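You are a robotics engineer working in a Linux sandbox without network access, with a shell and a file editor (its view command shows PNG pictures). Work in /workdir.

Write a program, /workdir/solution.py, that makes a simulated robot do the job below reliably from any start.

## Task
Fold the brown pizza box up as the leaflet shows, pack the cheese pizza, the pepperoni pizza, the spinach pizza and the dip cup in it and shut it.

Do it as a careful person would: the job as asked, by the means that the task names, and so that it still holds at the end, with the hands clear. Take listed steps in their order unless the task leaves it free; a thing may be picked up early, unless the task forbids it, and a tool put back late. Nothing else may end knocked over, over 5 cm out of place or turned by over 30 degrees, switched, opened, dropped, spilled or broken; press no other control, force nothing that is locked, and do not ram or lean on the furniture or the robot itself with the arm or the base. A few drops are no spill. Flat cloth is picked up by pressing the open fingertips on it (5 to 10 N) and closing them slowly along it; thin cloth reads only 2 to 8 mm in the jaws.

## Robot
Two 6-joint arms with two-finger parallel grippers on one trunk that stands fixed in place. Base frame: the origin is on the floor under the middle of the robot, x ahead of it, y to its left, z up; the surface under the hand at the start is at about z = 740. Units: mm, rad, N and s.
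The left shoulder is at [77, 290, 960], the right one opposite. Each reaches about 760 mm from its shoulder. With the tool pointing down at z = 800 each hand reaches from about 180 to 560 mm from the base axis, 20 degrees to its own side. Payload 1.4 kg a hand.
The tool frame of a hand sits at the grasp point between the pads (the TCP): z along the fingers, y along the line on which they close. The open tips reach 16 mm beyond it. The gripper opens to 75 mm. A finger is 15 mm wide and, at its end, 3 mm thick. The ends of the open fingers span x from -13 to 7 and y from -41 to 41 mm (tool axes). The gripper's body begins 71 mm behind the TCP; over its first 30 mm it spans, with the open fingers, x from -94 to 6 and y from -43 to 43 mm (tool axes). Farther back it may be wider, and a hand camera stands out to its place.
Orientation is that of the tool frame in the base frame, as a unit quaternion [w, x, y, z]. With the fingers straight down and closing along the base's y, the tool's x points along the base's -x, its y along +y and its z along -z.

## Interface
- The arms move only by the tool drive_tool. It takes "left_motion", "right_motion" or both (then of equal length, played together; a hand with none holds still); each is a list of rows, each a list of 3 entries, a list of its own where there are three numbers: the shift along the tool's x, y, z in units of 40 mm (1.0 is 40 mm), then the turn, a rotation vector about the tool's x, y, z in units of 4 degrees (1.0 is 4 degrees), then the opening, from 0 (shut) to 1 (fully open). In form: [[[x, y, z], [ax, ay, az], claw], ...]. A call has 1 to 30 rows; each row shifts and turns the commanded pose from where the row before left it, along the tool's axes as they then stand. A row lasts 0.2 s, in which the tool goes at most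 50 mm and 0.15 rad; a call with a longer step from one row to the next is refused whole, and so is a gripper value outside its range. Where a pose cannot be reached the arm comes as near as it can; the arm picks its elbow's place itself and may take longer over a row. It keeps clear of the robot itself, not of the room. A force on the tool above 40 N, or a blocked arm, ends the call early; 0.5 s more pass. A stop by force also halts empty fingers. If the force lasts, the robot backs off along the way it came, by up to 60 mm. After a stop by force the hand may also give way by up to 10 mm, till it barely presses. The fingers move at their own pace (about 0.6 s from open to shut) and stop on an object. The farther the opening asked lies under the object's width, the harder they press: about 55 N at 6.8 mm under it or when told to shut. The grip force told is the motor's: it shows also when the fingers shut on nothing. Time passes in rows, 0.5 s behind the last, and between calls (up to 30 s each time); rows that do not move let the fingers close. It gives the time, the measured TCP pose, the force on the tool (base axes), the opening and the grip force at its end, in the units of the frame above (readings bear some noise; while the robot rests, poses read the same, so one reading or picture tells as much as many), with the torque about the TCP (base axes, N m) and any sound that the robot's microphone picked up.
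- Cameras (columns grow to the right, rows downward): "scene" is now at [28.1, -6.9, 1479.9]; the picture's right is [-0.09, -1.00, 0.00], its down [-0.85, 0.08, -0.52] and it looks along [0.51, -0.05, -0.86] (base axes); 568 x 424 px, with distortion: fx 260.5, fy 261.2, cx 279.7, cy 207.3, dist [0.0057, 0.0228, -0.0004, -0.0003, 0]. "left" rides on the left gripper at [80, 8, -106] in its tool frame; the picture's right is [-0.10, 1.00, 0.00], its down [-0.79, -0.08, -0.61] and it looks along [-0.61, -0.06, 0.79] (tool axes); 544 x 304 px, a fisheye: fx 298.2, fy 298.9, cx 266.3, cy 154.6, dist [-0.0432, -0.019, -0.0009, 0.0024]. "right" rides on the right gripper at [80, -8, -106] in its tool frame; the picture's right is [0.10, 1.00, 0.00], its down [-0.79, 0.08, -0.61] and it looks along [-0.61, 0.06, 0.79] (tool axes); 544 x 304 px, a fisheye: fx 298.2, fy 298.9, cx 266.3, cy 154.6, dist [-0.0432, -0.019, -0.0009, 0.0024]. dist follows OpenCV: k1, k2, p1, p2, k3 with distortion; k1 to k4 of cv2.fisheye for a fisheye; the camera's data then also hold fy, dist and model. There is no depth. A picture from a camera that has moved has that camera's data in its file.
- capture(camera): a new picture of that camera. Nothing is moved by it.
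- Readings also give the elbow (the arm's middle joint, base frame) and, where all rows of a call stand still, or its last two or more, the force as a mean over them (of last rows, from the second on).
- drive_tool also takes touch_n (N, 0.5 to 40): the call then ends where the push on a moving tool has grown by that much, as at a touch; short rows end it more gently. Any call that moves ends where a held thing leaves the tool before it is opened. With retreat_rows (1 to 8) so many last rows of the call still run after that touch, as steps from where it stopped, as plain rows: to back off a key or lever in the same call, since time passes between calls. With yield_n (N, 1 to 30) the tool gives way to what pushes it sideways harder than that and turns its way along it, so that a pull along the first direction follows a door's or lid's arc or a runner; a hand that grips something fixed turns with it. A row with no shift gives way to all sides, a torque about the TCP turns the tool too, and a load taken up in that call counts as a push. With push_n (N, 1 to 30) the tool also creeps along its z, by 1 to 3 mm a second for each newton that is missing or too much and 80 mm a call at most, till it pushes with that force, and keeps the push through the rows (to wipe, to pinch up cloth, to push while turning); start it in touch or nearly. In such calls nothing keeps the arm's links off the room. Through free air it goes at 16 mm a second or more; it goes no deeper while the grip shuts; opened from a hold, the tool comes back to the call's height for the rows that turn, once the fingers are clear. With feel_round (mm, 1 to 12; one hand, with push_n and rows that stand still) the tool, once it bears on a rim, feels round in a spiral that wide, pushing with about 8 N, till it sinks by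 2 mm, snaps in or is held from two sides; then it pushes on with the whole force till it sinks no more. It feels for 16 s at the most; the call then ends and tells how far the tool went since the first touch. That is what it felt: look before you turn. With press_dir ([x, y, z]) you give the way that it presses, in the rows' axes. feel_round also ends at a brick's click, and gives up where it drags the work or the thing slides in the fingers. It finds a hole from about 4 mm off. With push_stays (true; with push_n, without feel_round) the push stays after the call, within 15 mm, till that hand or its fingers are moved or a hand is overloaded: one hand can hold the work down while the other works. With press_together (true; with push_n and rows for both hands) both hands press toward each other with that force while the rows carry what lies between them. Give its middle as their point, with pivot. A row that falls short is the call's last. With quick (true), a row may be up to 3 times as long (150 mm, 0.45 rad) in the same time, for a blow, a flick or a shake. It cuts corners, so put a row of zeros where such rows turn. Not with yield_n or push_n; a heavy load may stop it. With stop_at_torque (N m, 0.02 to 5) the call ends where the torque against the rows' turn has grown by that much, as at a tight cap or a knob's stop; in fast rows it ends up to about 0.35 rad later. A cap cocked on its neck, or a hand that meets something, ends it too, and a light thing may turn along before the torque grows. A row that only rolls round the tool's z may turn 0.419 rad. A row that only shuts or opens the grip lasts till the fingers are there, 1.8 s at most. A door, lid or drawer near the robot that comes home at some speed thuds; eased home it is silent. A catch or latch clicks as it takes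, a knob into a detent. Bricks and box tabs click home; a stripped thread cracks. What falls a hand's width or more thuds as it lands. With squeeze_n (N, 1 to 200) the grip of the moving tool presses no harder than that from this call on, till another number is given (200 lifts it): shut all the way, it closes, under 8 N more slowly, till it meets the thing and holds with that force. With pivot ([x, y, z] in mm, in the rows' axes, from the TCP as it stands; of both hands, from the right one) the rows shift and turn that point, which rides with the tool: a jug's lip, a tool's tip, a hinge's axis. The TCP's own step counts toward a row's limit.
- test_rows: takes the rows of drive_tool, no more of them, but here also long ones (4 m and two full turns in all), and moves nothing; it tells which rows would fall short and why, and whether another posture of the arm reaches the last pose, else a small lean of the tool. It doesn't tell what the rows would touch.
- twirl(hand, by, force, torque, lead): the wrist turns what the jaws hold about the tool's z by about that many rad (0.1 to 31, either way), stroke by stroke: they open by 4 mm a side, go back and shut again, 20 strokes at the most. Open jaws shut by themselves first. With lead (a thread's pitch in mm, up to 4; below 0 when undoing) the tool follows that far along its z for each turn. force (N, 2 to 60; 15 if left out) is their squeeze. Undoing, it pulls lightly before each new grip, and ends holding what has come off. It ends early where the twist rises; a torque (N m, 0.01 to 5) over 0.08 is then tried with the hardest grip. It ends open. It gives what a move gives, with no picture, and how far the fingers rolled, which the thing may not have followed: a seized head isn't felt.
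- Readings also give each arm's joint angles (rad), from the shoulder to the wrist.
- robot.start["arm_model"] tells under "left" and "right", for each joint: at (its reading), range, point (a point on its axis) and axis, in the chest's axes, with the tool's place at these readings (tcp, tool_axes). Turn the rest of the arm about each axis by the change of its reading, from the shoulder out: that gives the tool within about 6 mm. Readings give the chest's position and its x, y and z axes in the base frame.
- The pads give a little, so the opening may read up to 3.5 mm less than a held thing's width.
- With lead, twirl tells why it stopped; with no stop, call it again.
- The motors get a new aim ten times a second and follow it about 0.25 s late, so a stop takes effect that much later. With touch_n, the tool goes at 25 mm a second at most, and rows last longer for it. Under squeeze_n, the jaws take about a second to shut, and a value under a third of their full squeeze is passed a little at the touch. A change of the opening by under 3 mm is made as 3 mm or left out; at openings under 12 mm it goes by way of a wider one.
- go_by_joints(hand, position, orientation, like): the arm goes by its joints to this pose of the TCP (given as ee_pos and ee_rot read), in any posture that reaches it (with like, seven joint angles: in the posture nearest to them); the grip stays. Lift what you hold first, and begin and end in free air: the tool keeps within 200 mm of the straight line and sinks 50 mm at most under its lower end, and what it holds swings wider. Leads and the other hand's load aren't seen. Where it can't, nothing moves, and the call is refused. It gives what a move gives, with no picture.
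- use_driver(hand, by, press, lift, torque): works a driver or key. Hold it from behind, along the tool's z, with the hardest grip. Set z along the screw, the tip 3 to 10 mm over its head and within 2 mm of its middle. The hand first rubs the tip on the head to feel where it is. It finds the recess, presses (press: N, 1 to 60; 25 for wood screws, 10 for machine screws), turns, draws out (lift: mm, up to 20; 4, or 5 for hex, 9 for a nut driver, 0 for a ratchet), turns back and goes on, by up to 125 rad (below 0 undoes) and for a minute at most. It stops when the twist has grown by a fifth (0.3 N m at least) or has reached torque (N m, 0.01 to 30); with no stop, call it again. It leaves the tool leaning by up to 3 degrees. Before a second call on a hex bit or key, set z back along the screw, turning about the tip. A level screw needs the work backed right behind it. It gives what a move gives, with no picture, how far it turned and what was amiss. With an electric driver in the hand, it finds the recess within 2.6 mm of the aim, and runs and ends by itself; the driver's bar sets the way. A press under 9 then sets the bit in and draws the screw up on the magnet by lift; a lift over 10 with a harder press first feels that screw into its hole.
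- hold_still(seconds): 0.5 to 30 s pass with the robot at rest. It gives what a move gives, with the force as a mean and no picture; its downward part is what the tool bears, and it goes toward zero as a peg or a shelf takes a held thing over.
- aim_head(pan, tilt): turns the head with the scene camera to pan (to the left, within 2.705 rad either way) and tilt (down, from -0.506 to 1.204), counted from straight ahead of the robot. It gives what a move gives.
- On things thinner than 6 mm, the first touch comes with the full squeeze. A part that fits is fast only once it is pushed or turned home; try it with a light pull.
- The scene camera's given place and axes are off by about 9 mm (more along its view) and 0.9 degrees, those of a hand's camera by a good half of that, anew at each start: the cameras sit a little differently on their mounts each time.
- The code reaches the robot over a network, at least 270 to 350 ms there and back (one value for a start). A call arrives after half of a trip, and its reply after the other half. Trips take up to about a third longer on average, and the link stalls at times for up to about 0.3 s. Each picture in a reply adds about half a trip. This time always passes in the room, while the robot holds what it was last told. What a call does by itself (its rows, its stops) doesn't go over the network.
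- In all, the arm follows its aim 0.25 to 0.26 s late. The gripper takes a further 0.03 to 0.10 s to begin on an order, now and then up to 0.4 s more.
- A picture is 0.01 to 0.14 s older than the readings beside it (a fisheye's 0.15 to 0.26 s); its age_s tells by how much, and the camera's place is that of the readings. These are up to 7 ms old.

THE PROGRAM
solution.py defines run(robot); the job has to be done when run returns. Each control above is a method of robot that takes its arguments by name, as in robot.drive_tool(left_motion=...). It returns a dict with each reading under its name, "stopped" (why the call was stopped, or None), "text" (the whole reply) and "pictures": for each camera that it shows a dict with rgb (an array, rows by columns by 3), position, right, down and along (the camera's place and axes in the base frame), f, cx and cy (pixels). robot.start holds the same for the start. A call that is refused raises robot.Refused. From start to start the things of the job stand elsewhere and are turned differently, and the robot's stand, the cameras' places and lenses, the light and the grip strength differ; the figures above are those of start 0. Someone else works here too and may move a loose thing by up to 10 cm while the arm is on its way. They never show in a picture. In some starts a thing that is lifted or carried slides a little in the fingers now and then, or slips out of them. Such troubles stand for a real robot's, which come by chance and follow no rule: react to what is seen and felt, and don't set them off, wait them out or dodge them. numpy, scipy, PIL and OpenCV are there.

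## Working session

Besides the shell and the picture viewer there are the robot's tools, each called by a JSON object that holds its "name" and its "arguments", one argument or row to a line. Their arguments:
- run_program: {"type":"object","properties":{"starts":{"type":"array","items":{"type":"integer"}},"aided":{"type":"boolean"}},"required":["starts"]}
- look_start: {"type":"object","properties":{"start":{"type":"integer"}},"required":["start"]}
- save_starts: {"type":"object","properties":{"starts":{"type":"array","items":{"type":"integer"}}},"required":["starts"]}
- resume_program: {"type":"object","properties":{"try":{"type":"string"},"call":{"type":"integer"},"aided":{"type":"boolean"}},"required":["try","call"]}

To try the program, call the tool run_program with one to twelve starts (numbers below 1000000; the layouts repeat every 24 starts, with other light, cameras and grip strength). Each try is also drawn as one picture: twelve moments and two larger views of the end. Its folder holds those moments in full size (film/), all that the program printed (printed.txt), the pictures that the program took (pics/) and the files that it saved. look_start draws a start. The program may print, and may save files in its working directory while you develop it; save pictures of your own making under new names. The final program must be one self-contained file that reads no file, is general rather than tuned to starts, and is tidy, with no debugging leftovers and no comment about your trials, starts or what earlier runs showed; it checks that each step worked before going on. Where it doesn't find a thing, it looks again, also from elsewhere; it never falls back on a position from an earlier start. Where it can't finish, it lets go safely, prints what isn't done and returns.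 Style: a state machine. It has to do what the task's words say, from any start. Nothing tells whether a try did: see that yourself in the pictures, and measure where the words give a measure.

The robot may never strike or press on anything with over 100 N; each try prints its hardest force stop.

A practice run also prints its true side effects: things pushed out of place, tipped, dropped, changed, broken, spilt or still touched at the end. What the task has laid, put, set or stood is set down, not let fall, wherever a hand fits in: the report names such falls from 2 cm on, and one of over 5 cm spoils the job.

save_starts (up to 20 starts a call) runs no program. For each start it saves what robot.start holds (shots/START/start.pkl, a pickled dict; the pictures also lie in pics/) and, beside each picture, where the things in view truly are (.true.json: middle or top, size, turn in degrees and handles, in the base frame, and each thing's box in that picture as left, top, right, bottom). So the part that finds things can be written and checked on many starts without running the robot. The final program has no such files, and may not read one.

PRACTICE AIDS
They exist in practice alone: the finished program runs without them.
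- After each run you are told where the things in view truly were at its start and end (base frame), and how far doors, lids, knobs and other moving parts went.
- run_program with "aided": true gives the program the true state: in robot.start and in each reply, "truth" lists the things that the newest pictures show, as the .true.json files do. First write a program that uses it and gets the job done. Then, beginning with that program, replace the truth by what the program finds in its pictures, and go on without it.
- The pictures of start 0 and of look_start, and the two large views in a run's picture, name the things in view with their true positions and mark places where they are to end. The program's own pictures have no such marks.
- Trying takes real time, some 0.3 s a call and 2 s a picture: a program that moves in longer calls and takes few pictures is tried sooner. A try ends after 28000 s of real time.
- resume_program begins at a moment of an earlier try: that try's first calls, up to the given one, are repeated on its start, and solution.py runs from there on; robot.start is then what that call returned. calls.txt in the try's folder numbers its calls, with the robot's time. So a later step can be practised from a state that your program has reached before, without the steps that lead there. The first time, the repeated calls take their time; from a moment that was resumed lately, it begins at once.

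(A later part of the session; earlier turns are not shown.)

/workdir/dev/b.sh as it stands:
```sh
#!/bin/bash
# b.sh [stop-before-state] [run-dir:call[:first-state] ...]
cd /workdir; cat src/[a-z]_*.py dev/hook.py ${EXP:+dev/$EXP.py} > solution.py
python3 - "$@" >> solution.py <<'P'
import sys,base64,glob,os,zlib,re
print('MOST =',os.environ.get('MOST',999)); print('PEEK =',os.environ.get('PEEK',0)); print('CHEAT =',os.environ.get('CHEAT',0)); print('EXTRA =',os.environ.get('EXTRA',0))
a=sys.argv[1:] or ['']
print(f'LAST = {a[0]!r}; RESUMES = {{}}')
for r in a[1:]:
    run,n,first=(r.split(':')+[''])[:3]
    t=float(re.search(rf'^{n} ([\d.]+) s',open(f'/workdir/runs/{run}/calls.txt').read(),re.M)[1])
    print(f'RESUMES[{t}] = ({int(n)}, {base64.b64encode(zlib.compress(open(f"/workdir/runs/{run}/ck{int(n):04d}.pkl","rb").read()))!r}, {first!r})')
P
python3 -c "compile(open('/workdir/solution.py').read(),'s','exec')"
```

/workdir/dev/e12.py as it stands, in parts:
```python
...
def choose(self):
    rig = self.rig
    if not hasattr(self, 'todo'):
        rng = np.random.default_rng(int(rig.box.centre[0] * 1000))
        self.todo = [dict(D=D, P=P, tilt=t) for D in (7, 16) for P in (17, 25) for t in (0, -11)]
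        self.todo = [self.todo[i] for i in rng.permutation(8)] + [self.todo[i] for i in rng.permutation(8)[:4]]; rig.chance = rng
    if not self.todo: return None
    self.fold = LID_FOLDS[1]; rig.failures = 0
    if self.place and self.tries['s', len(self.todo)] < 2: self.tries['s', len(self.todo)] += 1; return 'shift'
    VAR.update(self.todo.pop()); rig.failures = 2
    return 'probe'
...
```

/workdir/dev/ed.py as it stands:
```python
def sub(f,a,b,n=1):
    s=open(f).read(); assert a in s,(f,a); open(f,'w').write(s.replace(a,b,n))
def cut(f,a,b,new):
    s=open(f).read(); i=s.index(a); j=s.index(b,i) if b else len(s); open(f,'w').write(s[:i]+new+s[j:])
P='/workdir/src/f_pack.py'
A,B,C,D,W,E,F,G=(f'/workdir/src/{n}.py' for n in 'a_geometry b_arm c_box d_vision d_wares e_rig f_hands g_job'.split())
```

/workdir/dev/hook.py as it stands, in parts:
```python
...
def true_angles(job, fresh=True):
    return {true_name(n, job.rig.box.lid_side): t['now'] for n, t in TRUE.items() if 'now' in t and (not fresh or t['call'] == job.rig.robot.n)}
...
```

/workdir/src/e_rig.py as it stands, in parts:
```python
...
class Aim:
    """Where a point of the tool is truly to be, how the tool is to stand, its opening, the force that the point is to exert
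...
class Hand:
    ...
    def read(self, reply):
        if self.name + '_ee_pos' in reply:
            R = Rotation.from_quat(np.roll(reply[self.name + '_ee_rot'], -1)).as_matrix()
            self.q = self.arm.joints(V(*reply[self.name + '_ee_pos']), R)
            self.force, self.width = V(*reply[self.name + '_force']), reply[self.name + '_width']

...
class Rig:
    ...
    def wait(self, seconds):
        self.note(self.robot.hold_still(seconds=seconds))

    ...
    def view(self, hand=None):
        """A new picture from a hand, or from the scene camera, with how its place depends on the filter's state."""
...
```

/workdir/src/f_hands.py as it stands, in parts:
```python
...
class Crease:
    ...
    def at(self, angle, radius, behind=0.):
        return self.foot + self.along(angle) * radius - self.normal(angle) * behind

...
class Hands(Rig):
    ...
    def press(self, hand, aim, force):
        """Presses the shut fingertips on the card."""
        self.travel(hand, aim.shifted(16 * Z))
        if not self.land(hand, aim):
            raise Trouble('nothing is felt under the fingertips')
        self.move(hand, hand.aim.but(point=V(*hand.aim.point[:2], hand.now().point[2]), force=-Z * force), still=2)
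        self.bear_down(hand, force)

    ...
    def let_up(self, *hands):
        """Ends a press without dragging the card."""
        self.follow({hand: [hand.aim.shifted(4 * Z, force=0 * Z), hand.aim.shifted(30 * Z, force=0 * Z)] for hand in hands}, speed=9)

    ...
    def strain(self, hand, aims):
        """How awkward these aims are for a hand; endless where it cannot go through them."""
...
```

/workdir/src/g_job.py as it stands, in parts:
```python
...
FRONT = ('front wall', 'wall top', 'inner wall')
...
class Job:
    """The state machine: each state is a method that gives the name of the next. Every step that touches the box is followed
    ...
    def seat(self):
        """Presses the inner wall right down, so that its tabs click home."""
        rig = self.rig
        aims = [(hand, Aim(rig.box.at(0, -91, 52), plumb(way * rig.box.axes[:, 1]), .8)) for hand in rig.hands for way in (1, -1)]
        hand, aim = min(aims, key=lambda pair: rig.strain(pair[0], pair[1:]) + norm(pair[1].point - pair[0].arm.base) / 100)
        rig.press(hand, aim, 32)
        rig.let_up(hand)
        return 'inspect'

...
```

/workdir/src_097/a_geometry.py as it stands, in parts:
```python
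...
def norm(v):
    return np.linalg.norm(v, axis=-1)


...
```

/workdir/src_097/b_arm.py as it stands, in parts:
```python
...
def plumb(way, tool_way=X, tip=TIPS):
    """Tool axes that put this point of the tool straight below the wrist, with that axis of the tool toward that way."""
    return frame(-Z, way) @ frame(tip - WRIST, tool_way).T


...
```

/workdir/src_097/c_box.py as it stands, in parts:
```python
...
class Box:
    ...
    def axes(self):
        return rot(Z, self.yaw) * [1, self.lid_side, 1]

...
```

```bash
cd /workdir; python3 - <<'E'
exec(open('/workdir/dev/ed.py').read())
sub('dev/e12.py',"""for t in (0, -11)]
        self.todo = [self.todo[i] for i in rng.permutation(8)] + [self.todo[i] for i in rng.permutation(8)[:4]]; rig.chance = rng""",
"""for t in (0, -11, 11)]
        self.todo = [self.todo[i] for i in rng.permutation(12)]; rig.chance = rng""")
E
cat >> dev/e12.py <<'E'
_step = Job.step
def seat_test(self):
    rig = self.rig
    for y, dwell in ((-91, 10), (-88.5, 1), (-88.5, 10), (-86, 10)):
        aims = [(hand, Aim(rig.box.at(0, y, 52), plumb(way * rig.box.axes[:, 1]), .8)) for hand in rig.hands for way in (1, -1)]
        hand, aim = min(aims, key=lambda pair: rig.strain(pair[0], pair[1:]) + norm(pair[1].point - pair[0].arm.base) / 100)
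        rig.press(hand, aim, 32)
        rig.wait(dwell); rig.view(hand); a = true_angles(self, False); rig.let_up(hand); rig.wait(3); rig.view(hand); b = true_angles(self, False)
        print('SEAT', y, dwell, aim.R[:, 0].round(1), [a[n] for n in FRONT], [b[n] for n in FRONT])
Job.seat = seat_test
E
cat src/a_geometry.py | sed -n 20,68p; EXP=e12 dev/b.sh "" 097_start2400:283
```

```text
    """A step did not go as it should."""


class NoRoom(Trouble):
    """A step cannot be done where the box stands."""


def V(*values):
    return np.array(values, float)


def norm(v):
    return np.linalg.norm(v, axis=-1)


def unit(v):
    v = np.asarray(v, float)
    return v / (norm(v)[..., None] + 1e-12)


def spin(axis, rad):
    """Rotation matrices about one axis, for an angle or an array of angles."""
    x, y, z = unit(axis)
    k = V([0, -z, y], [z, 0, -x], [-y, x, 0])
    rad = np.asarray(rad, float)[..., None, None]
    return np.eye(3) + np.sin(rad) * k + (1 - np.cos(rad)) * (k @ k)


def rot(axis, degrees):
    return spin(axis, np.radians(degrees))


def rotvec(R):
    return Rotation.from_matrix(R).as_rotvec()


def rotmat(w):
    return Rotation.from_rotvec(w).as_matrix()


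def apply(R, v):
    return (R @ np.asarray(v, float)[..., None])[..., 0]


def frame(z, x):
    """Axes with z as given and x as near to the given x as can be."""
    z = unit(z)
    x = unit(x - z * np.dot(x, z))
    return np.c_[x, np.cross(z, x), z]
```

{"name": "run_program", "arguments": {
  "starts": [2402,2410,2413,2415,2418,2420,2422],
  "aided": true
}}

```text
start 2402: the program ran to its end; ended at 763 s after 321 calls; force stops 0; side effects: none; picture: runs/098_start2402/film.png
truly, at the start (base frame, mm): brown pizza box middle [403.0, -132.0, 741.0], turned 5.0 degrees; cheese pizza middle [681.0, 343.0, 760.0], turned 105.0 degrees; brown pizza box inside top [403.0, -131.0, 743.0], turned 5.0 degrees; pepperoni pizza middle [583.0, -446.0, 760.0], turned 89.0 degrees; spinach pizza middle [584.0, 317.0, 760.0], turned -175.0 degrees; dip cup middle [507.0, -380.0, 762.0], turned 49.0 degrees; brown pizza box left side middle [288.0, -142.0, 741.0], turned to 0.0 degrees (shut 90.0, open 0.0); brown pizza box left front ear middle [299.0, -264.0, 741.0], turned to -0.0 degrees (shut 90.0, open 0.0); brown pizza box left back ear middle [278.0, -23.0, 741.0], turned to 0.0 degrees (shut 90.0, open 0.0); brown pizza box front wall middle [414.0, -253.0, 741.0], turned to -0.0 degrees (shut 90.0, open 0.0); brown pizza box back wall middle [393.0, -12.0, 741.0], turned to -0.0 degrees (shut 90.0, open 0.0); brown pizza box wall top middle [416.0, -280.0, 741.0], turned to -0.0 degrees (shut 90.0, open 0.0); brown pizza box inner wall middle [419.0, -307.0, 741.0], turned to 0.0 degrees (shut 90.0, open 0.0); brown pizza box right side middle [519.0, -122.0, 741.0], turned to 0.0 degrees (shut 90.0, open 0.0); brown pizza box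 lid flap middle [373.0, 214.0, 741.0], turned to 0.0 degrees (shut 90.0, open 0.0); brown pizza box right front ear middle [529.0, -244.0, 741.0], turned to -0.0 degrees (shut 90.0, open 0.0)
truly, at the end (base frame, mm): brown pizza box middle [407.0, -82.0, 742.0], turned 1.0 degrees; cheese pizza middle [681.0, 343.0, 760.0], turned 105.0 degrees; brown pizza box inside top [407.0, -80.0, 743.0], turned 1.0 degrees; pepperoni pizza middle [583.0, -446.0, 760.0], turned 89.0 degrees; spinach pizza middle [584.0, 317.0, 760.0], turned -175.0 degrees; dip cup middle [507.0, -380.0, 762.0], turned 49.0 degrees; serving board middle [545.0, -413.0, 746.0], turned 49.0 degrees; brown pizza box lid flap middle [402.0, 265.0, 742.0], turned to 0.1 degrees (shut 90.0, open 0.0); brown pizza box inner wall middle [410.0, -257.0, 742.0], turned to 0.0 degrees (shut 90.0, open 0.0); brown pizza box wall top middle [410.0, -230.0, 742.0], turned to -0.0 degrees (shut 90.0, open 0.0); brown pizza box left front ear middle [294.0, -206.0, 742.0], turned to 0.0 degrees (shut 90.0, open 0.0); brown pizza box front wall middle [409.0, -203.0, 742.0], turned to 0.0 degrees (shut 90.0, open 0.0); serving board middle [632.0, 330.0, 746.0], turned 105.0 degrees; brown pizza box left lid wing middle [298.0, 156.0, 742.0], turned to 0.4 degrees (shut 90.0, open 0.0)
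truly, parts that move: brown pizza box left side turns from 90 (shut) to 0 (open) degrees: 0 at the start, 0 to 0 on the way, 0 at the end; brown pizza box left front ear turns from 90 (shut) to 0 (open) degrees: -0 at the start, -0 to -0 on the way, 0 at the end; brown pizza box left back ear turns from 90 (shut) to 0 (open) degrees: 0 at the start, 0 to 0 on the way, 0 at the end; brown pizza box front wall turns from 90 (shut) to 0 (open) degrees: -0 at the start, -0 to -0 on the way, 0 at the end; brown pizza box back wall turns from 90 (shut) to 0 (open) degrees: -0 at the start, -0 to -0 on the way, -0 at the end; brown pizza box wall top turns from 90 (shut) to 0 (open) degrees: -0 at the start, -0 to -0 on the way, -0 at the end; brown pizza box inner wall turns from 90 (shut) to 0 (open) degrees: 0 at the start, 0 to 0 on the way, 0 at the end; brown pizza box right side turns from 90 (shut) to 0 (open) degrees: 0 at the start, 0 to 0 on the way, 0 at the end
[6 calibrate] [47 shift] [67 probe] [86 probe] [109 probe] [130 probe] [152 probe] [176 probe] [198 probe] probe: a move ended early: right hand out of reach, approached as far as the arm can: row 26 (row 26: the arm would meet the other arm; short by 4.0 mm and 0.0 rad)
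[215 probe] [236 probe] [259 probe] [279 probe] [299 probe] [321 None]

start 2410: the program ran to its end; ended at 800 s after 326 calls; force stops 1, the hardest at 40 N; side effects: none; picture: runs/098_start2410/film.png
truly, at the start (base frame, mm): brown pizza box middle [379.0, -66.0, 741.0], turned 11.0 degrees; cheese pizza middle [440.0, 418.0, 760.0], turned 7.0 degrees; brown pizza box inside top [379.0, -64.0, 743.0], turned 11.0 degrees; pepperoni pizza middle [405.0, -429.0, 760.0], turned -26.0 degrees; spinach pizza middle [429.0, 517.0, 760.0], turned 87.0 degrees; dip cup middle [496.0, -388.0, 762.0], turned -66.0 degrees; serving board middle [435.0, 467.0, 746.0], turned 7.0 degrees; serving board middle [450.0, -408.0, 746.0], turned -66.0 degrees; brown pizza box lid flap middle [312.0, 275.0, 741.0], turned to 0.0 degrees (shut 90.0, open 0.0); brown pizza box inner wall middle [413.0, -237.0, 741.0], turned to 0.0 degrees (shut 90.0, open 0.0); brown pizza box left front ear middle [289.0, -208.0, 741.0], turned to -0.0 degrees (shut 90.0, open 0.0); brown pizza box right lid wing middle [436.0, 190.0, 741.0], turned to 0.0 degrees (shut 90.0, open 0.0); brown pizza box wall top middle [408.0, -211.0, 741.0], turned to -0.0 degrees (shut 90.0, open 0.0); brown pizza box lid middle [333.0, 166.0, 741.0], turned to 0.0 degrees (shut 90.0, open 0.0); brown pizza box front wall middle [402.0, -184.0, 741.0], turned to -0.0 degrees (shut 90.0, open 0.0); brown pizza box left lid wing middle [229.0, 149.0, 741.0], turned to 0.0 degrees (shut 90.0, open 0.0)
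truly, at the end (base frame, mm): brown pizza box middle [396.0, -91.0, 742.0], turned -1.0 degrees; cheese pizza middle [440.0, 418.0, 760.0], turned 7.0 degrees; brown pizza box inside top [396.0, -89.0, 743.0], turned -1.0 degrees; pepperoni pizza middle [405.0, -429.0, 760.0], turned -26.0 degrees; spinach pizza middle [429.0, 517.0, 760.0], turned 87.0 degrees; dip cup middle [496.0, -388.0, 762.0], turned -66.0 degrees; serving board middle [435.0, 467.0, 746.0], turned 7.0 degrees; serving board middle [450.0, -408.0, 746.0], turned -66.0 degrees; brown pizza box lid flap middle [400.0, 256.0, 742.0], turned to 0.1 degrees (shut 90.0, open 0.0); brown pizza box inner wall middle [393.0, -266.0, 742.0], turned to -0.0 degrees (shut 90.0, open 0.0); brown pizza box wall top middle [394.0, -239.0, 742.0], turned to -0.0 degrees (shut 90.0, open 0.0); brown pizza box left front ear middle [278.0, -212.0, 742.0], turned to 0.0 degrees (shut 90.0, open 0.0); brown pizza box front wall middle [394.0, -212.0, 742.0], turned to 0.0 degrees (shut 90.0, open 0.0); brown pizza box left lid wing middle [293.0, 150.0, 742.0], turned to 0.6 degrees (shut 90.0, open 0.0)
truly, parts that move: brown pizza box lid flap turns from 90 (shut) to 0 (open) degrees: 0 at the start, 0 to 0.1 on the way, 0.1 at the end; brown pizza box inner wall turns from 90 (shut) to 0 (open) degrees: 0 at the start, 0 to 0 on the way, -0 at the end; brown pizza box left front ear turns from 90 (shut) to 0 (open) degrees: -0 at the start, -0 to -0 on the way, 0 at the end; brown pizza box right lid wing turns from 90 (shut) to 0 (open) degrees: 0 at the start, 0 to 0.1 on the way, 0.1 at the end; brown pizza box wall top turns from 90 (shut) to 0 (open) degrees: -0 at the start, -0 to -0 on the way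, -0 at the end; brown pizza box lid turns from 90 (shut) to 0 (open) degrees: 0 at the start, 0 to 0.1 on the way, -0 at the end; brown pizza box front wall turns from 90 (shut) to 0 (open) degrees: -0 at the start, -0 to -0 on the way, 0 at the end; brown pizza box left lid wing turns from 90 (shut) to 0 (open) degrees: 0 at the start, 0 to 9.2 on the way, 0.6 at the end
[6 calibrate] [47 shift] [66 shift] [86 probe] [106 probe] [126 probe] [149 probe] [170 probe] [190 probe] probe: a move ended early: stopped in row 7 (left hand): the force on the tool passed its limit at 40 N (the readings are from after the stop); the commanded pose is now the measured one
[207 probe] [228 probe] [247 probe] [268 probe] [286 probe] [306 probe] [326 None]

start 2413: the program ran to its end; ended at 785 s after 327 calls; force stops 0; side effects: none; picture: runs/098_start2413/film.png
truly, at the start (base frame, mm): brown pizza box middle [415.0, -120.0, 741.0], turned 16.0 degrees; cheese pizza middle [473.0, 366.0, 760.0], turned 41.0 degrees; brown pizza box inside top [414.0, -118.0, 743.0], turned 16.0 degrees; pepperoni pizza middle [462.0, -565.0, 760.0], turned 25.0 degrees; spinach pizza middle [407.0, 441.0, 760.0], turned 121.0 degrees; dip cup middle [488.0, -468.0, 762.0], turned -15.0 degrees; brown pizza box left front ear middle [337.0, -270.0, 741.0], turned to -0.0 degrees (shut 90.0, open 0.0); brown pizza box left side middle [304.0, -152.0, 741.0], turned to 0.0 degrees (shut 90.0, open 0.0); brown pizza box front wall middle [448.0, -236.0, 741.0], turned to -0.0 degrees (shut 90.0, open 0.0); brown pizza box wall top middle [455.0, -263.0, 741.0], turned to -0.0 degrees (shut 90.0, open 0.0); brown pizza box inner wall middle [463.0, -288.0,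 741.0], turned to 0.0 degrees (shut 90.0, open 0.0); serving board middle [440.0, 404.0, 746.0], turned 41.0 degrees; brown pizza box left back ear middle [271.0, -36.0, 741.0], turned to 0.0 degrees (shut 90.0, open 0.0); brown pizza box lid flap middle [319.0, 214.0, 741.0], turned to 0.0 degrees (shut 90.0, open 0.0); brown pizza box right front ear middle [559.0, -206.0, 741.0], turned to -0.0 degrees (shut 90.0, open 0.0); brown pizza box back wall middle [381.0, -4.0, 741.0], turned to -0.0 degrees (shut 90.0, open 0.0)
truly, at the end (base frame, mm): brown pizza box middle [399.0, -102.0, 742.0], turned 0.0 degrees; cheese pizza middle [473.0, 366.0, 760.0], turned 41.0 degrees; brown pizza box inside top [399.0, -100.0, 743.0], turned 0.0 degrees; pepperoni pizza middle [462.0, -565.0, 760.0], turned 25.0 degrees; spinach pizza middle [407.0, 441.0, 760.0], turned 121.0 degrees; dip cup middle [488.0, -468.0, 762.0], turned -15.0 degrees; serving board middle [475.0, -517.0, 746.0], turned -15.0 degrees; serving board middle [440.0, 404.0, 746.0], turned 41.0 degrees; brown pizza box inner wall middle [398.0, -277.0, 742.0], turned to -0.0 degrees (shut 90.0, open 0.0); brown pizza box wall top middle [398.0, -250.0, 742.0], turned to -0.0 degrees (shut 90.0, open 0.0); brown pizza box lid flap middle [401.0, 246.0, 742.0], turned to 0.1 degrees (shut 90.0, open 0.0); brown pizza box left front ear middle [282.0, -223.0, 742.0], turned to 0.0 degrees (shut 90.0, open 0.0); brown pizza box front wall middle [398.0, -222.0, 742.0], turned to 0.0 degrees (shut 90.0, open 0.0); brown pizza box right front ear middle [514.0, -225.0, 742.0], turned to 0.0 degrees (shut 90.0, open 0.0)
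truly, parts that move: brown pizza box left front ear turns from 90 (shut) to 0 (open) degrees: -0 at the start, -0 to -0 on the way, 0 at the end; brown pizza box left side turns from 90 (shut) to 0 (open) degrees: 0 at the start, 0 to 0 on the way, 0 at the end; brown pizza box front wall turns from 90 (shut) to 0 (open) degrees: -0 at the start, -0 to -0 on the way, 0 at the end; brown pizza box wall top turns from 90 (shut) to 0 (open) degrees: -0 at the start, -0 to -0 on the way, -0 at the end; brown pizza box inner wall turns from 90 (shut) to 0 (open) degrees: 0 at the start, 0 to 0 on the way, -0 at the end; brown pizza box left back ear turns from 90 (shut) to 0 (open) degrees: 0 at the start, 0 to 0 on the way, 0 at the end; brown pizza box lid flap turns from 90 (shut) to 0 (open) degrees: 0 at the start, 0 to 0.1 on the way, 0.1 at the end; brown pizza box right front ear turns from 90 (shut) to 0 (open) degrees: -0 at the start, -0 to -0 on the way, 0 at the end
[6 calibrate] [47 shift] [67 probe] [90 probe] [113 probe] [135 probe] [159 probe] [182 probe] [204 probe] [221 probe] [244 probe] [268 probe] probe: a move ended early: right hand out of reach, approached as far as the arm can: row 25 (row 25: the arm would meet the other arm; short by 6.0 mm and 0.017 rad)
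[285 probe] [306 probe] [327 None]

start 2415: the program ran to its end; ended at 823 s after 335 calls; force stops 0; side effects: none; picture: runs/098_start2415/film.png
truly, at the start (base frame, mm): brown pizza box middle [383.0, -132.0, 741.0], turned 19.0 degrees; cheese pizza middle [348.0, 320.0, 760.0], turned -67.0 degrees; brown pizza box inside top [382.0, -131.0, 743.0], turned 19.0 degrees; pepperoni pizza middle [419.0, -471.0, 760.0], turned -163.0 degrees; spinach pizza middle [440.0, 360.0, 760.0], turned 13.0 degrees; dip cup middle [380.0, -564.0, 762.0], turned 157.0 degrees; brown pizza box lid middle [304.0, 91.0, 741.0], turned to 0.0 degrees (shut 90.0, open 0.0); brown pizza box left lid wing middle [204.0, 59.0, 741.0], turned to 0.0 degrees (shut 90.0, open 0.0); brown pizza box back wall middle [343.0, -18.0, 741.0], turned to -0.0 degrees (shut 90.0, open 0.0); brown pizza box left back ear middle [234.0, -57.0, 741.0], turned to 0.0 degrees (shut 90.0, open 0.0); brown pizza box lid flap middle [268.0, 195.0, 741.0], turned to 0.0 degrees (shut 90.0, open 0.0); brown pizza box right lid wing middle [403.0, 129.0, 741.0], turned to 0.0 degrees (shut 90.0, open 0.0); brown pizza box right back ear middle [452.0, 20.0, 741.0], turned to 0.0 degrees (shut 90.0, open 0.0); brown pizza box left front ear middle [314.0, -286.0, 741.0], turned to -0.0 degrees (shut 90.0, open 0.0); brown pizza box left side middle [274.0, -171.0, 741.0], turned to 0.0 degrees (shut 90.0, open 0.0); brown pizza box front wall middle [423.0, -246.0, 741.0], turned to -0.0 degrees (shut 90.0, open 0.0)
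truly, at the end (base frame, mm): brown pizza box middle [400.0, -140.0, 742.0], turned 0.0 degrees; cheese pizza middle [348.0, 320.0, 760.0], turned -67.0 degrees; brown pizza box inside top [400.0, -139.0, 743.0], turned 0.0 degrees; pepperoni pizza middle [419.0, -471.0, 760.0], turned -163.0 degrees; spinach pizza middle [440.0, 360.0, 760.0], turned 13.0 degrees; dip cup middle [380.0, -564.0, 762.0], turned 157.0 degrees; serving board middle [400.0, -518.0, 746.0], turned 157.0 degrees; serving board middle [394.0, 340.0, 746.0], turned -67.0 degrees; brown pizza box inner wall middle [399.0, -315.0, 742.0], turned to 0.0 degrees (shut 90.0, open 0.0); brown pizza box wall top middle [399.0, -289.0, 742.0], turned to -0.0 degrees (shut 90.0, open 0.0); brown pizza box left front ear middle [284.0, -262.0, 742.0], turned to 0.0 degrees (shut 90.0, open 0.0); brown pizza box front wall middle [399.0, -261.0, 742.0], turned to 0.0 degrees (shut 90.0, open 0.0); brown pizza box lid flap middle [403.0, 207.0, 742.0], turned to 0.2 degrees (shut 90.0, open 0.0); brown pizza box right front ear middle [515.0, -264.0, 742.0], turned to 0.0 degrees (shut 90.0, open 0.0)
truly, parts that move: brown pizza box lid turns from 90 (shut) to 0 (open) degrees: 0 at the start, 0 to 0.1 on the way, 0 at the end; brown pizza box left lid wing turns from 90 (shut) to 0 (open) degrees: 0 at the start, 0 to 6.4 on the way, 1.3 at the end; brown pizza box back wall turns from 90 (shut) to 0 (open) degrees: -0 at the start, -0.1 to -0 on the way, -0 at the end; brown pizza box left back ear turns from 90 (shut) to 0 (open) degrees: 0 at the start, 0 to 0 on the way, 0 at the end; brown pizza box lid flap turns from 90 (shut) to 0 (open) degrees: 0 at the start, 0 to 0.2 on the way, 0.2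 at the end; brown pizza box right lid wing turns from 90 (shut) to 0 (open) degrees: 0 at the start, 0 to 0.2 on the way, 0.2 at the end; brown pizza box right back ear turns from 90 (shut) to 0 (open) degrees: 0 at the start, 0 to 0 on the way, 0 at the end; brown pizza box left front ear turns from 90 (shut) to 0 (open) degrees: -0 at the start, -0 to -0 on the way, 0 at the end
[6 calibrate] [47 shift] [67 shift] [87 probe] [105 probe] [125 probe] [146 probe] [167 probe] [189 probe] [210 probe] [229 probe] [249 probe] [270 probe] [291 probe] [314 probe] [335 None]

start 2418: the program ran to its end; ended at 801 s after 356 calls; force stops 0; side effects: none; picture: runs/098_start2418/film.png
truly, at the start (base frame, mm): brown pizza box middle [430.0, -139.0, 741.0], turned 22.0 degrees; cheese pizza middle [414.0, 321.0, 760.0], turned 88.0 degrees; brown pizza box inside top [429.0, -137.0, 743.0], turned 22.0 degrees; pepperoni pizza middle [406.0, -433.0, 760.0], turned -71.0 degrees; spinach pizza middle [314.0, 324.0, 760.0], turned 168.0 degrees; dip cup middle [500.0, -469.0, 762.0], turned -111.0 degrees; serving board middle [364.0, 323.0, 746.0], turned 88.0 degrees; brown pizza box left side middle [322.0, -182.0, 741.0], turned to 0.0 degrees (shut 90.0, open 0.0); brown pizza box left back ear middle [277.0, -71.0, 741.0], turned to 0.0 degrees (shut 90.0, open 0.0); brown pizza box left front ear middle [369.0, -295.0, 741.0], turned to -0.0 degrees (shut 90.0, open 0.0); brown pizza box back wall middle [384.0, -27.0, 741.0], turned to -0.0 degrees (shut 90.0, open 0.0); brown pizza box front wall middle [475.0, -250.0, 741.0], turned to -0.0 degrees (shut 90.0, open 0.0); brown pizza box left lid wing middle [241.0, 43.0, 741.0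], turned to 0.0 degrees (shut 90.0, open 0.0); brown pizza box wall top middle [485.0, -276.0, 741.0], turned to -0.0 degrees (shut 90.0, open 0.0); brown pizza box inner wall middle [496.0, -301.0, 741.0], turned to 0.0 degrees (shut 90.0, open 0.0); brown pizza box lid flap middle [298.0, 183.0, 741.0], turned to 0.0 degrees (shut 90.0, open 0.0)
truly, at the end (base frame, mm): brown pizza box middle [398.0, -134.0, 742.0], turned 1.0 degrees; cheese pizza middle [414.0, 321.0, 760.0], turned 88.0 degrees; brown pizza box inside top [398.0, -133.0, 743.0], turned 1.0 degrees; pepperoni pizza middle [406.0, -433.0, 760.0], turned -71.0 degrees; spinach pizza middle [314.0, 324.0, 760.0], turned 168.0 degrees; dip cup middle [500.0, -469.0, 762.0], turned -111.0 degrees; serving board middle [453.0, -451.0, 746.0], turned -111.0 degrees; serving board middle [364.0, 323.0, 746.0], turned 88.0 degrees; brown pizza box inner wall middle [400.0, -309.0, 742.0], turned to -0.0 degrees (shut 90.0, open 0.0); brown pizza box wall top middle [400.0, -283.0, 742.0], turned to -0.0 degrees (shut 90.0, open 0.0); brown pizza box left front ear middle [284.0, -259.0, 742.0], turned to 0.0 degrees (shut 90.0, open 0.0); brown pizza box front wall middle [400.0, -255.0, 742.0], turned to 0.0 degrees (shut 90.0, open 0.0); brown pizza box lid flap middle [392.0, 213.0, 742.0], turned to 0.1 degrees (shut 90.0, open 0.0); brown pizza box right front ear middle [515.0, -255.0, 742.0], turned to 0.0 degrees (shut 90.0, open 0.0)
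truly, parts that move: brown pizza box left side turns from 90 (shut) to 0 (open) degrees: 0 at the start, 0 to 0 on the way, 0 at the end; brown pizza box left back ear turns from 90 (shut) to 0 (open) degrees: 0 at the start, 0 to 0 on the way, 0 at the end; brown pizza box left front ear turns from 90 (shut) to 0 (open) degrees: -0 at the start, -0 to -0 on the way, 0 at the end; brown pizza box back wall turns from 90 (shut) to 0 (open) degrees: -0 at the start, -0 to -0 on the way, -0 at the end; brown pizza box front wall turns from 90 (shut) to 0 (open) degrees: -0 at the start, -0 to -0 on the way, 0 at the end; brown pizza box left lid wing turns from 90 (shut) to 0 (open) degrees: 0 at the start, 0 to 8.7 on the way, 0.8 at the end; brown pizza box wall top turns from 90 (shut) to 0 (open) degrees: -0 at the start, -0 to -0 on the way, -0 at the end; brown pizza box inner wall turns from 90 (shut) to 0 (open) degrees: 0 at the start, 0 to 0 on the way, -0 at the end
[6 calibrate] [48 shift] [68 probe] [91 probe] [115 probe] [139 probe] [163 probe] [186 probe] [209 probe] [234 probe] [257 probe] [281 probe] [307 probe] [332 probe] [356 None]

start 2420: the program ran to its end; ended at 981 s after 412 calls; force stops 0; side effects: none; picture: runs/098_start2420/film.png
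truly, at the start (base frame, mm): brown pizza box middle [391.0, 47.0, 741.0], turned -150.0 degrees; cheese pizza middle [578.0, 297.0, 760.0], turned -74.0 degrees; brown pizza box inside top [392.0, 46.0, 743.0], turned -150.0 degrees; pepperoni pizza middle [604.0, -421.0, 760.0], turned 154.0 degrees; spinach pizza middle [674.0, 325.0, 760.0], turned 6.0 degrees; dip cup middle [513.0, -462.0, 762.0], turned 114.0 degrees; serving board middle [558.0, -442.0, 746.0], turned 114.0 degrees; brown pizza box inner wall middle [305.0, 200.0, 741.0], turned to 0.0 degrees (shut 90.0, open 0.0); brown pizza box wall top middle [318.0, 176.0, 741.0], turned to -0.0 degrees (shut 90.0, open 0.0); brown pizza box left front ear middle [431.0, 211.0, 741.0], turned to -0.0 degrees (shut 90.0, open 0.0); brown pizza box front wall middle [332.0, 152.0, 741.0], turned to -0.0 degrees (shut 90.0, open 0.0); brown pizza box right lid wing middle [418.0, -213.0, 741.0], turned to 0.0 degrees (shut 90.0, open 0.0); brown pizza box right front ear middle [231.0, 97.0, 741.0], turned to -0.0 degrees (shut 90.0, open 0.0); brown pizza box lid flap middle [563.0, -255.0, 741.0], turned to 0.0 degrees (shut 90.0, open 0.0); serving board middle [626.0, 311.0, 746.0], turned -74.0 degrees
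truly, at the end (base frame, mm): brown pizza box middle [399.0, 54.0, 742.0], turned -179.0 degrees; cheese pizza middle [578.0, 297.0, 760.0], turned -74.0 degrees; brown pizza box inside top [399.0, 52.0, 743.0], turned -179.0 degrees; pepperoni pizza middle [604.0, -421.0, 760.0], turned 154.0 degrees; spinach pizza middle [674.0, 325.0, 760.0], turned 6.0 degrees; dip cup middle [513.0, -462.0, 762.0], turned 114.0 degrees; serving board middle [558.0, -442.0, 746.0], turned 114.0 degrees; brown pizza box lid flap middle [402.0, -293.0, 742.0], turned to 0.1 degrees (shut 90.0, open 0.0); brown pizza box inner wall middle [397.0, 229.0, 742.0], turned to 0.0 degrees (shut 90.0, open 0.0); brown pizza box wall top middle [397.0, 202.0, 742.0], turned to 0.0 degrees (shut 90.0, open 0.0); brown pizza box right lid wing middle [295.0, -186.0, 742.0], turned to 0.2 degrees (shut 90.0, open 0.0); brown pizza box right front ear middle [282.0, 176.0, 742.0], turned to 0.0 degrees (shut 90.0, open 0.0); brown pizza box lid middle [401.0, -182.0, 741.0], turned to 0.0 degrees (shut 90.0, open 0.0); brown pizza box front wall middle [397.0, 175.0, 742.0], turned to 0.0 degrees (shut 90.0, open 0.0); serving board middle [626.0, 311.0, 746.0], turned -74.0 degrees
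truly, parts that move: brown pizza box inner wall turns from 90 (shut) to 0 (open) degrees: 0 at the start, 0 to 0 on the way, 0 at the end; brown pizza box wall top turns from 90 (shut) to 0 (open) degrees: -0 at the start, -0 to -0 on the way, 0 at the end; brown pizza box left front ear turns from 90 (shut) to 0 (open) degrees: -0 at the start, -0 to -0 on the way, 0 at the end; brown pizza box front wall turns from 90 (shut) to 0 (open) degrees: -0 at the start, -0 to -0 on the way, 0 at the end; brown pizza box right lid wing turns from 90 (shut) to 0 (open) degrees: 0 at the start, 0 to 6.3 on the way, 0.2 at the end; brown pizza box right front ear turns from 90 (shut) to 0 (open) degrees: -0 at the start, -0 to -0 on the way, 0 at the end; brown pizza box lid flap turns from 90 (shut) to 0 (open) degrees: 0 at the start, 0 to 0.1 on the way, 0.1 at the end; brown pizza box left side turns from 90 (shut) to 0 (open) degrees: 0 at the start, 0 to 0 on the way, 0 at the end
[5 calibrate] [46 shift] [65 shift] [85 probe] [106 shift] [127 shift] [147 probe] [168 shift] [189 probe] [211 probe] [234 probe] [258 probe] probe: a move ended early: left hand out of reach, approached as far as the arm can: row 27 (row 27: the arm would meet the other arm; short by 13.0 mm and 0.0 rad)
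[275 probe] [292 probe] [313 probe] [334 probe] [357 shift] [379 probe] probe: a move ended early: left hand out of reach, approached as far as the arm can: row 30 (row 30: the arm would meet the other arm; short by 23.0 mm and 0.035 rad)
[395 probe] probe: a move ended early: left hand out of reach, approached as far as the arm can: row 4 (row 4: the arm would meet the other arm; short by 10.0 mm and 0.0 rad)
[412 None]

start 2422: the program ran to its end; ended at 812 s after 320 calls; force stops 0; side effects: none; picture: runs/098_start2422/film.png
truly, at the start (base frame, mm): brown pizza box middle [389.0, -41.0, 741.0], turned -6.0 degrees; cheese pizza middle [390.0, 484.0, 760.0], turned -13.0 degrees; brown pizza box inside top [390.0, -39.0, 743.0], turned -6.0 degrees; pepperoni pizza middle [436.0, -376.0, 760.0], turned -164.0 degrees; spinach pizza middle [413.0, 581.0, 760.0], turned 67.0 degrees; dip cup middle [396.0, -468.0, 762.0], turned 156.0 degrees; brown pizza box left lid wing middle [308.0, 208.0, 741.0], turned to 0.0 degrees (shut 90.0, open 0.0); brown pizza box left back ear middle [286.0, 90.0, 741.0], turned to 0.0 degrees (shut 90.0, open 0.0); brown pizza box left front ear middle [262.0, -152.0, 741.0], turned to -0.0 degrees (shut 90.0, open 0.0); brown pizza box front wall middle [377.0, -161.0, 741.0], turned to -0.0 degrees (shut 90.0, open 0.0); brown pizza box left side middle [274.0, -30.0, 741.0], turned to 0.0 degrees (shut 90.0, open 0.0); brown pizza box wall top middle [375.0, -189.0, 741.0], turned to -0.0 degrees (shut 90.0, open 0.0); brown pizza box inner wall middle [372.0, -215.0, 741.0], turned to 0.0 degrees (shut 90.0, open 0.0); brown pizza box lid middle [413.0, 194.0, 741.0], turned to 0.0 degrees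 (shut 90.0, open 0.0); brown pizza box back wall middle [401.0, 79.0, 741.0], turned to -0.0 degrees (shut 90.0, open 0.0); brown pizza box right front ear middle [492.0, -174.0, 741.0], turned to -0.0 degrees (shut 90.0, open 0.0)
truly, at the end (base frame, mm): brown pizza box middle [401.0, -68.0, 742.0], turned -1.0 degrees; cheese pizza middle [390.0, 484.0, 760.0], turned -13.0 degrees; brown pizza box inside top [401.0, -67.0, 743.0], turned -1.0 degrees; pepperoni pizza middle [436.0, -376.0, 760.0], turned -164.0 degrees; spinach pizza middle [413.0, 581.0, 760.0], turned 67.0 degrees; dip cup middle [396.0, -468.0, 762.0], turned 156.0 degrees; serving board middle [402.0, 532.0, 746.0], turned -13.0 degrees; serving board middle [416.0, -422.0, 746.0], turned 156.0 degrees; brown pizza box lid flap middle [406.0, 279.0, 742.0], turned to 0.1 degrees (shut 90.0, open 0.0); brown pizza box inner wall middle [399.0, -244.0, 742.0], turned to -0.0 degrees (shut 90.0, open 0.0); brown pizza box wall top middle [399.0, -217.0, 742.0], turned to -0.0 degrees (shut 90.0, open 0.0); brown pizza box left front ear middle [284.0, -189.0, 742.0], turned to 0.0 degrees (shut 90.0, open 0.0); brown pizza box front wall middle [400.0, -189.0, 742.0], turned to 0.0 degrees (shut 90.0, open 0.0); brown pizza box left lid wing middle [299.0, 172.0, 742.0], turned to 0.0 degrees (shut 90.0, open 0.0)
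truly, parts that move: brown pizza box left lid wing turns from 90 (shut) to 0 (open) degrees: 0 at the start, 0 to 9.9 on the way, 0 at the end; brown pizza box left back ear turns from 90 (shut) to 0 (open) degrees: 0 at the start, 0 to 0 on the way, 0 at the end; brown pizza box left front ear turns from 90 (shut) to 0 (open) degrees: -0 at the start, -0 to -0 on the way, 0 at the end; brown pizza box front wall turns from 90 (shut) to 0 (open) degrees: -0 at the start, -0 to -0 on the way, 0 at the end; brown pizza box left side turns from 90 (shut) to 0 (open) degrees: 0 at the start, 0 to 0 on the way, 0 at the end; brown pizza box wall top turns from 90 (shut) to 0 (open) degrees: -0 at the start, -0 to -0 on the way, -0 at the end; brown pizza box inner wall turns from 90 (shut) to 0 (open) degrees: 0 at the start, 0 to 0 on the way, -0 at the end; brown pizza box lid turns from 90 (shut) to 0 (open) degrees: 0 at the start, 0 to 0.1 on the way, 0 at the end
[6 calibrate] [47 shift] [65 probe] [85 probe] [105 probe] [126 probe] [146 probe] [168 probe] [192 probe] [211 probe] [231 probe] [254 probe] [275 probe] [296 probe] [320 None]
```

{"name": "resume_program", "arguments": {
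  "try": "097_start2400",
  "call": 283,
  "aided": true
}}

```text
start 2400: the program ran to its end; ended at 985 s after 49 calls; force stops 0; side effects: none; picture: runs/099_start2400/film.png
truly, at the start (base frame, mm): brown pizza box middle [489.0, -39.0, 741.0], turned 17.0 degrees; cheese pizza middle [430.0, 383.0, 760.0], turned -99.0 degrees; brown pizza box inside top [489.0, -37.0, 743.0], turned 17.0 degrees; pepperoni pizza middle [512.0, -386.0, 760.0], turned 147.0 degrees; spinach pizza middle [528.0, 368.0, 760.0], turned -19.0 degrees; dip cup middle [416.0, -415.0, 762.0], turned 107.0 degrees; brown pizza box left lid wing middle [318.0, 160.0, 741.0], turned to 0.0 degrees (shut 90.0, open 0.0); brown pizza box lid middle [420.0, 187.0, 741.0], turned to 0.0 degrees (shut 90.0, open 0.0); brown pizza box left back ear middle [344.0, 43.0, 741.0], turned to 0.0 degrees (shut 90.0, open 0.0); brown pizza box back wall middle [454.0, 77.0, 741.0], turned to -0.0 degrees (shut 90.0, open 0.0); brown pizza box lid flap middle [388.0, 294.0, 741.0], turned to 0.0 degrees (shut 90.0, open 0.0); brown pizza box right lid wing middle [521.0, 221.0, 741.0], turned to 0.0 degrees (shut 90.0, open 0.0); brown pizza box right back ear middle [565.0, 110.0, 741.0], turned to 0.0 degrees (shut 90.0, open 0.0); brown pizza box left side middle [378.0, -72.0, 741.0], turned to 0.0 degrees (shut 90.0, open 0.0); serving board middle [479.0, 376.0, 746.0], turned -99.0 degrees; serving board middle [464.0, -400.0, 746.0], turned 107.0 degrees
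truly, at the end (base frame, mm): brown pizza box middle [394.0, -88.0, 742.0], turned 0.0 degrees; cheese pizza middle [430.0, 383.0, 760.0], turned -99.0 degrees; brown pizza box inside top [394.0, -86.0, 743.0], turned 0.0 degrees; pepperoni pizza middle [512.0, -386.0, 760.0], turned 147.0 degrees; spinach pizza middle [528.0, 368.0, 760.0], turned -19.0 degrees; dip cup middle [416.0, -415.0, 762.0], turned 107.0 degrees; brown pizza box wall top middle [394.0, -181.0, 789.0], turned to 94.9 degrees (shut 90.0, open 0.0); brown pizza box inner wall middle [394.0, -177.0, 765.0], turned to 84.2 degrees (shut 90.0, open 0.0); brown pizza box front wall middle [394.0, -185.0, 766.0], turned to 89.4 degrees (shut 90.0, open 0.0); brown pizza box left front ear middle [332.0, -182.0, 765.0], turned to 89.6 degrees (shut 90.0, open 0.0); brown pizza box right side middle [485.0, -87.0, 766.0], turned to 91.6 degrees (shut 90.0, open 0.0); brown pizza box left side middle [302.0, -88.0, 766.0], turned to 90.2 degrees (shut 90.0, open 0.0); brown pizza box back wall middle [393.0, 33.0, 742.0], turned to -0.0 degrees (shut 90.0, open 0.0); brown pizza box right back ear middle [500.0, 28.0, 766.0], turned to -36.9 degrees (shut 90.0, open 0.0); brown pizza box left back ear middle [290.0, 29.0, 766.0], turned to -25.8 degrees (shut 90.0, open 0.0); serving board middle [464.0, -400.0, 746.0], turned 107.0 degrees
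truly, parts that move: brown pizza box left lid wing turns from 90 (shut) to 0 (open) degrees: 0 at the start, 0 to 0.1 on the way, 0.1 at the end; brown pizza box lid turns from 90 (shut) to 0 (open) degrees: 0 at the start, 0 to 0.1 on the way, 0 at the end; brown pizza box left back ear turns from 90 (shut) to 0 (open) degrees: 0 at the start, -49.3 to 0 on the way, -25.8 at the end; brown pizza box back wall turns from 90 (shut) to 0 (open) degrees: -0 at the start, -0 to -0 on the way, -0 at the end; brown pizza box lid flap turns from 90 (shut) to 0 (open) degrees: 0 at the start, 0 to 0.1 on the way, 0 at the end; brown pizza box right lid wing turns from 90 (shut) to 0 (open) degrees: 0 at the start, 0 to 0.1 on the way, 0.1 at the end; brown pizza box right back ear turns from 90 (shut) to 0 (open) degrees: 0 at the start, -67.3 to 0 on the way, -36.9 at the end; brown pizza box left side turns from 90 (shut) to 0 (open) degrees: 0 at the start, 0 to 151.9 on the way, 90.2 at the end
SEAT -91 10 [ 0.  -1.  -0.2] [89.5, 79.2, 99.8] [89.5, 79.2, 99.8]
SEAT -88.5 1 [ 0.  -1.  -0.2] [89.4, 88.4, 90.7] [89.4, 88.4, 90.7]
SEAT -88.5 10 [ 0.  -1.  -0.2] [89.4, 91.3, 87.9] [89.4, 91.3, 87.9]
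SEAT -86 10 [ 0.  -1.  -0.2] [89.5, 94.9, 84.2] [89.4, 94.9, 84.2]
[332 None]
```

```bash
cd /workdir; sed -i 's/Aim(rig.box.at(0, -91, 52), plumb/Aim(rig.box.at(0, -88.5, 52), plumb/' src/g_job.py; for r in runs/098_*; do echo ${r#runs/}; sort -k4,4n -k2,2n -k3,3n $r/probes.txt | cut -c7-; done
```

```text
098_start2402
7 17 -11 r 268 0.3 0.36 8,0.8:0 9,0.4:3 rest 0
7 25 -11 r 268 0.3 0.36 10,1.3:0 11,-0.2:1 rest 0
16 25 -11 r 268 0.5 0.36 10,-1.0:1 12,-0.4:2 rest 1
7 17 0 r 268 0.3 0.19 7,-0.0:0 8,-1.3:2 rest 0
7 25 0 r 267 0.3 0.19 11,1.7:1 13,1.3:5 rest 2
16 17 0 r 266 0.3 0.19 5,-0.3:0 10,0.8:4 rest 0
16 25 0 r 267 0.5 0.18 10,0.5:0 12,2.1:4 rest 1
7 17 11 r 267 0.5 0.0 9,0.8:3 9,-0.4:5 rest 1
7 25 11 l 264 0.5 0.01 99,15.6:0 rest 0
16 17 11 l 265 0.0 0.0 29,0.8:0 79,8.1:0 rest 0
16 25 11 r 269 0.3 0.0 10,-0.2:1 11,0.4:4 rest 1
098_start2410
7 17 -11 r 253 0.3 0.37 7,0.7:0 8,0.3:4 rest 1
7 25 -11 r 250 0.3 0.36 10,1.9:0 11,0.1:1 rest 0
16 17 -11 r 252 0.3 0.37 -2,-1.4:0 9,-0.2:3 rest 0
16 25 -11 r 250 0.3 0.36 9,0.4:-0 11,2.0:4 rest 1
7 17 0 r 252 0.3 0.19 7,0.8:1 9,1.8:8 rest 1
7 25 0 r 253 0.3 0.19 9,2.6:1 11,4.2:9 rest 1
16 17 0 r 253 0.3 0.19 4,-0.5:0 9,0.8:4 rest 0
16 25 0 r 252 0.3 0.19 11,-0.3:-0 12,0.5:3 rest 1
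7 17 11 l 252 0.0 0.0 70,5.3:0 rest 0
7 25 11 r 252 0.5 0.0 11,1.5:2 12,0.4:4 rest 1
16 17 11 r 251 0.5 0.0 8,-2.6:1 9,-1.5:4 rest 1
098_start2413
7 25 -11 r 263 0.3 0.37 7,1.1:0 9,-0.5:2 rest 1
16 17 -11 r 264 0.5 0.37 -3,-1.8:1 7,-0.6:1 rest 1
16 25 -11 r 266 0.3 0.37 8,0.4:0 10,0.8:2 rest 0
7 17 0 r 263 0.3 0.19 5,-0.0:1 7,-0.9:3 rest 1
7 25 0 r 267 0.3 0.19 9,1.1:0 11,0.9:4 rest 0
16 17 0 r 266 0.5 0.19 -0,-0.6:0 8,-0.6:1 rest 0
16 25 0 r 267 0.5 0.19 8,-0.2:0 11,0.7:2 rest 0
7 17 11 r 266 0.3 0.01 7,-0.4:0 8,-1.8:3 rest 1
7 25 11 r 266 0.3 0.01 9,0.6:0 10,0.7:6 rest 0
16 17 11 r 264 0.3 0.01 5,-2.4:0 6,-0.4:5 rest 1
16 25 11 l 267 0.5 -0.0 101,16.7:0 rest 0
098_start2415
7 17 -11 r 263 0.3 0.37 9,0.8:1 10,0.2:4 rest 1
7 25 -11 r 263 0.3 0.37 9,1.5:1 11,1.1:4 rest 1
16 17 -11 r 264 0.3 0.37 -5,-1.1:1 9,0.5:5 rest 1
16 25 -11 r 262 0.3 0.37 10,0.2:1 11,-0.4:3 rest 1
7 17 0 l 263 0.3 0.19 7,1.8:-0 9,1.3:5 rest 2
7 25 0 r 263 0.3 0.19 11,1.7:0 13,2.1:6 rest 1
16 17 0 r 263 0.5 0.19 1,-0.6:1 10,0.5:5 rest 1
16 25 0 r 263 0.3 0.19 10,1.0:1 12,1.9:6 rest 1
7 17 11 r 263 0.3 0.01 10,-1.1:2 10,-1.0:6 rest 1
7 25 11 l 264 0.5 -0.0 97,21.9:0 rest 0
16 17 11 r 262 0.3 0.01 9,-1.4:-0 10,-1.5:4 rest 1
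16 25 11 l 263 0.5 -0.0 92,17.6:0 rest 0
098_start2418
7 17 -11 r 260 0.3 0.35 7,3.5:1 46,20.4:0 rest 0
7 25 -11 r 258 0.3 0.36 9,3.0:1 11,3.5:6 rest 1
16 17 -11 r 260 0.3 0.35 6,1.0:1 8,1.4:5 rest 1
16 25 -11 r 258 0.3 0.35 9,0.5:1 12,2.8:6 rest 1
7 17 0 r 260 0.3 0.18 6,2.7:2 7,1.6:5 rest 1
7 25 0 r 259 0.3 0.18 11,3.2:1 12,4.5:8 rest 1
16 17 0 r 259 0.3 0.18 8,0.1:1 9,0.6:4 rest 1
16 25 0 r 259 0.3 0.18 10,0.8:-0 12,4.2:8 rest 1
7 17 11 r 256 0.3 -0.01 9,0.2:1 10,-0.2:5 rest 1
7 25 11 r 260 0.5 -0.01 8,2.4:2 10,3.6:9 rest 0
16 17 11 r 257 0.3 -0.0 8,-1.8:1 9,0.5:7 rest 1
16 25 11 l 257 0.5 0.03 11,0.8:0 108,30.1:0 rest 0
098_start2420
7 17 -11 l 255 0.5 0.36 7,0.8:-0 8,-0.7:0 rest 0
7 17 0 l 254 0.3 0.18 9,1.4:-0 10,1.2:4 rest 0
7 25 0 l 257 0.5 0.18 11,2.8:0 13,1.6:2 rest 0
16 17 0 l 258 0.3 0.19 -4,-0.9:0 9,0.0:2 rest 0
16 25 0 l 258 0.5 0.18 7,-0.7:0 10,0.8:3 rest 0
7 17 11 l 253 0.3 -0.01 9,0.1:0 10,1.2:6 rest 0
7 25 11 r 259 0.5 0.01 99,17.7:0 rest 0
16 17 11 l 258 0.3 0.0 8,-1.7:0 10,-0.4:4 rest 1
16 25 11 l 257 0.5 -0.0 12,-0.8:-0 15,1.8:5 rest 1
098_start2422
7 17 -11 r 269 0.2 0.37 5,0.2:1 7,0.7:5 rest 1
7 25 -11 r 268 0.5 0.37 8,0.8:1 9,-0.9:2 rest 1
16 17 -11 r 270 0.5 0.38 -2,-1.4:1 7,0.8:4 rest 1
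16 25 -11 r 267 0.2 0.37 7,-0.2:1 9,0.4:3 rest 1
7 17 0 r 266 0.3 0.19 6,0.5:0 7,1.7:5 rest 0
7 25 0 l 268 0.5 0.18 9,1.1:-0 10,2.1:8 rest 1
16 17 0 l 269 0.3 0.19 6,0.9:0 7,2.7:10 rest 1
16 25 0 r 266 0.5 0.2 8,0.1:0 10,0.4:1 rest 0
7 17 11 l 271 0.0 0.0 60,4.2:0 rest 0
7 25 11 r 268 0.5 0.02 8,1.9:3 10,2.1:8 rest 1
16 17 11 l 267 0.5 -0.01 6,-0.9:0 73,9.6:1 rest 1
16 25 11 r 270 0.5 0.01 9,-1.2:0 10,1.5:7 rest 1
```

```bash
cd /workdir; PAT='near wing pry' python3 dev/slips.py 90 | cut -c1-150; grep -n "== wing" runs/097_start2402/detail.txt
```

```text
{('far side', 'pry'): [36, 3], ('near side', 'hang'): [26, 0], ('far wing', 'pry'): [36, 5], ('far wing', 'up'): [6, 3], ('near wing', 'hang'): [26, 1
near wing pry 090:10 372 l 263 -85 290 [0.19, -0.25, -0.95] 214.0 12 25 6 SLIP 2/0
near wing pry 090:10 405 r 256 -81 265 [0.19, 0.48, -0.86] 218.0 11 27 7 SLIP 8/8
near wing pry 090:10 459 l 244 -89 215 [0.2, -0.25, -0.95] 218.0 9 16 13 ok 95/93
near wing pry 090:13 365 l 268 -108 265 [0.18, -0.48, -0.86] 226.0 28 24 3 SLIP 3/0
near wing pry 090:13 392 r 263 -106 290 [0.2, 0.47, -0.86] 230.0 8 26 13 ok 103/102
near wing pry 090:15 399 l 280 -148 265 [0.19, -0.48, -0.86] 230.0 12 24 13 ok 57/57
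near wing pry 090:18 419 r 269 -131 265 [0.2, 0.47, -0.86] 226.0 6 23 9 SLIP 37/32
near wing pry 091:1202 369 l 268 -80 290 [0.19, -0.48, -0.86] 222.0 28 23 13 ok 94/91
near wing pry 091:1220 489 l 263 82 265 [0.19, -0.48, -0.86] 226.0 17 24 14 ok 100/99
near wing pry 091:1222 419 r 252 -81 265 [0.19, 0.47, -0.86] 230.0 10 23 13 ok 92/91
near wing pry 097:2402 468 l 270 -84 290 [0.19, -0.48, -0.86] 226.0 29 23 3 SLIP 1/0
near wing pry 097:2402 498 l 261 -90 290 [0.18, -0.48, -0.86] 230.0 22 27 3 SLIP 0/0
near wing pry 097:2402 526 l 255 -96 215 [0.18, -0.26, -0.95] 230.0 9 17 7 SLIP 1/1
near wing pry 097:2402 559 l 255 -102 215 [0.17, -0.48, -0.86] 230.0 17 24 7 SLIP 0/0
near wing pry 097:2402 591 l 249 -109 265 [0.17, -0.48, -0.86] 230.0 22 27 3 SLIP 1/3
near wing pry 097:2402 640 r 259 -83 240 [0.19, 0.48, -0.86] 226.0 7 17 8 SLIP 37/37
near wing pry 097:2420 516 l 250 91 265 [0.2, -0.47, -0.86] 222.0 12 24 15 ok 84/101
near wing pry 097:2422 619 l 268 -86 240 [0.19, -0.48, -0.86] 230.0 20 24 3 SLIP 2/0
near wing pry 097:2422 648 r 262 -89 265 [0.19, 0.48, -0.86] 234.0 6 27 7 SLIP 8/8
near wing pry 097:2422 701 r 258 -85 215 [0.19, 0.26, -0.95] 234.0 8 16 14 ok 95/94
464:#429 == wing t=1363
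511:#468 == wing t=1488
540:#498 == wing t=1598
567:#526 == wing t=1707
603:#559 == wing t=1805
638:#591 == wing t=1905
690:#640 == wing t=2042
729:#675 == wing t=2145
759:#706 == wing t=2234
```

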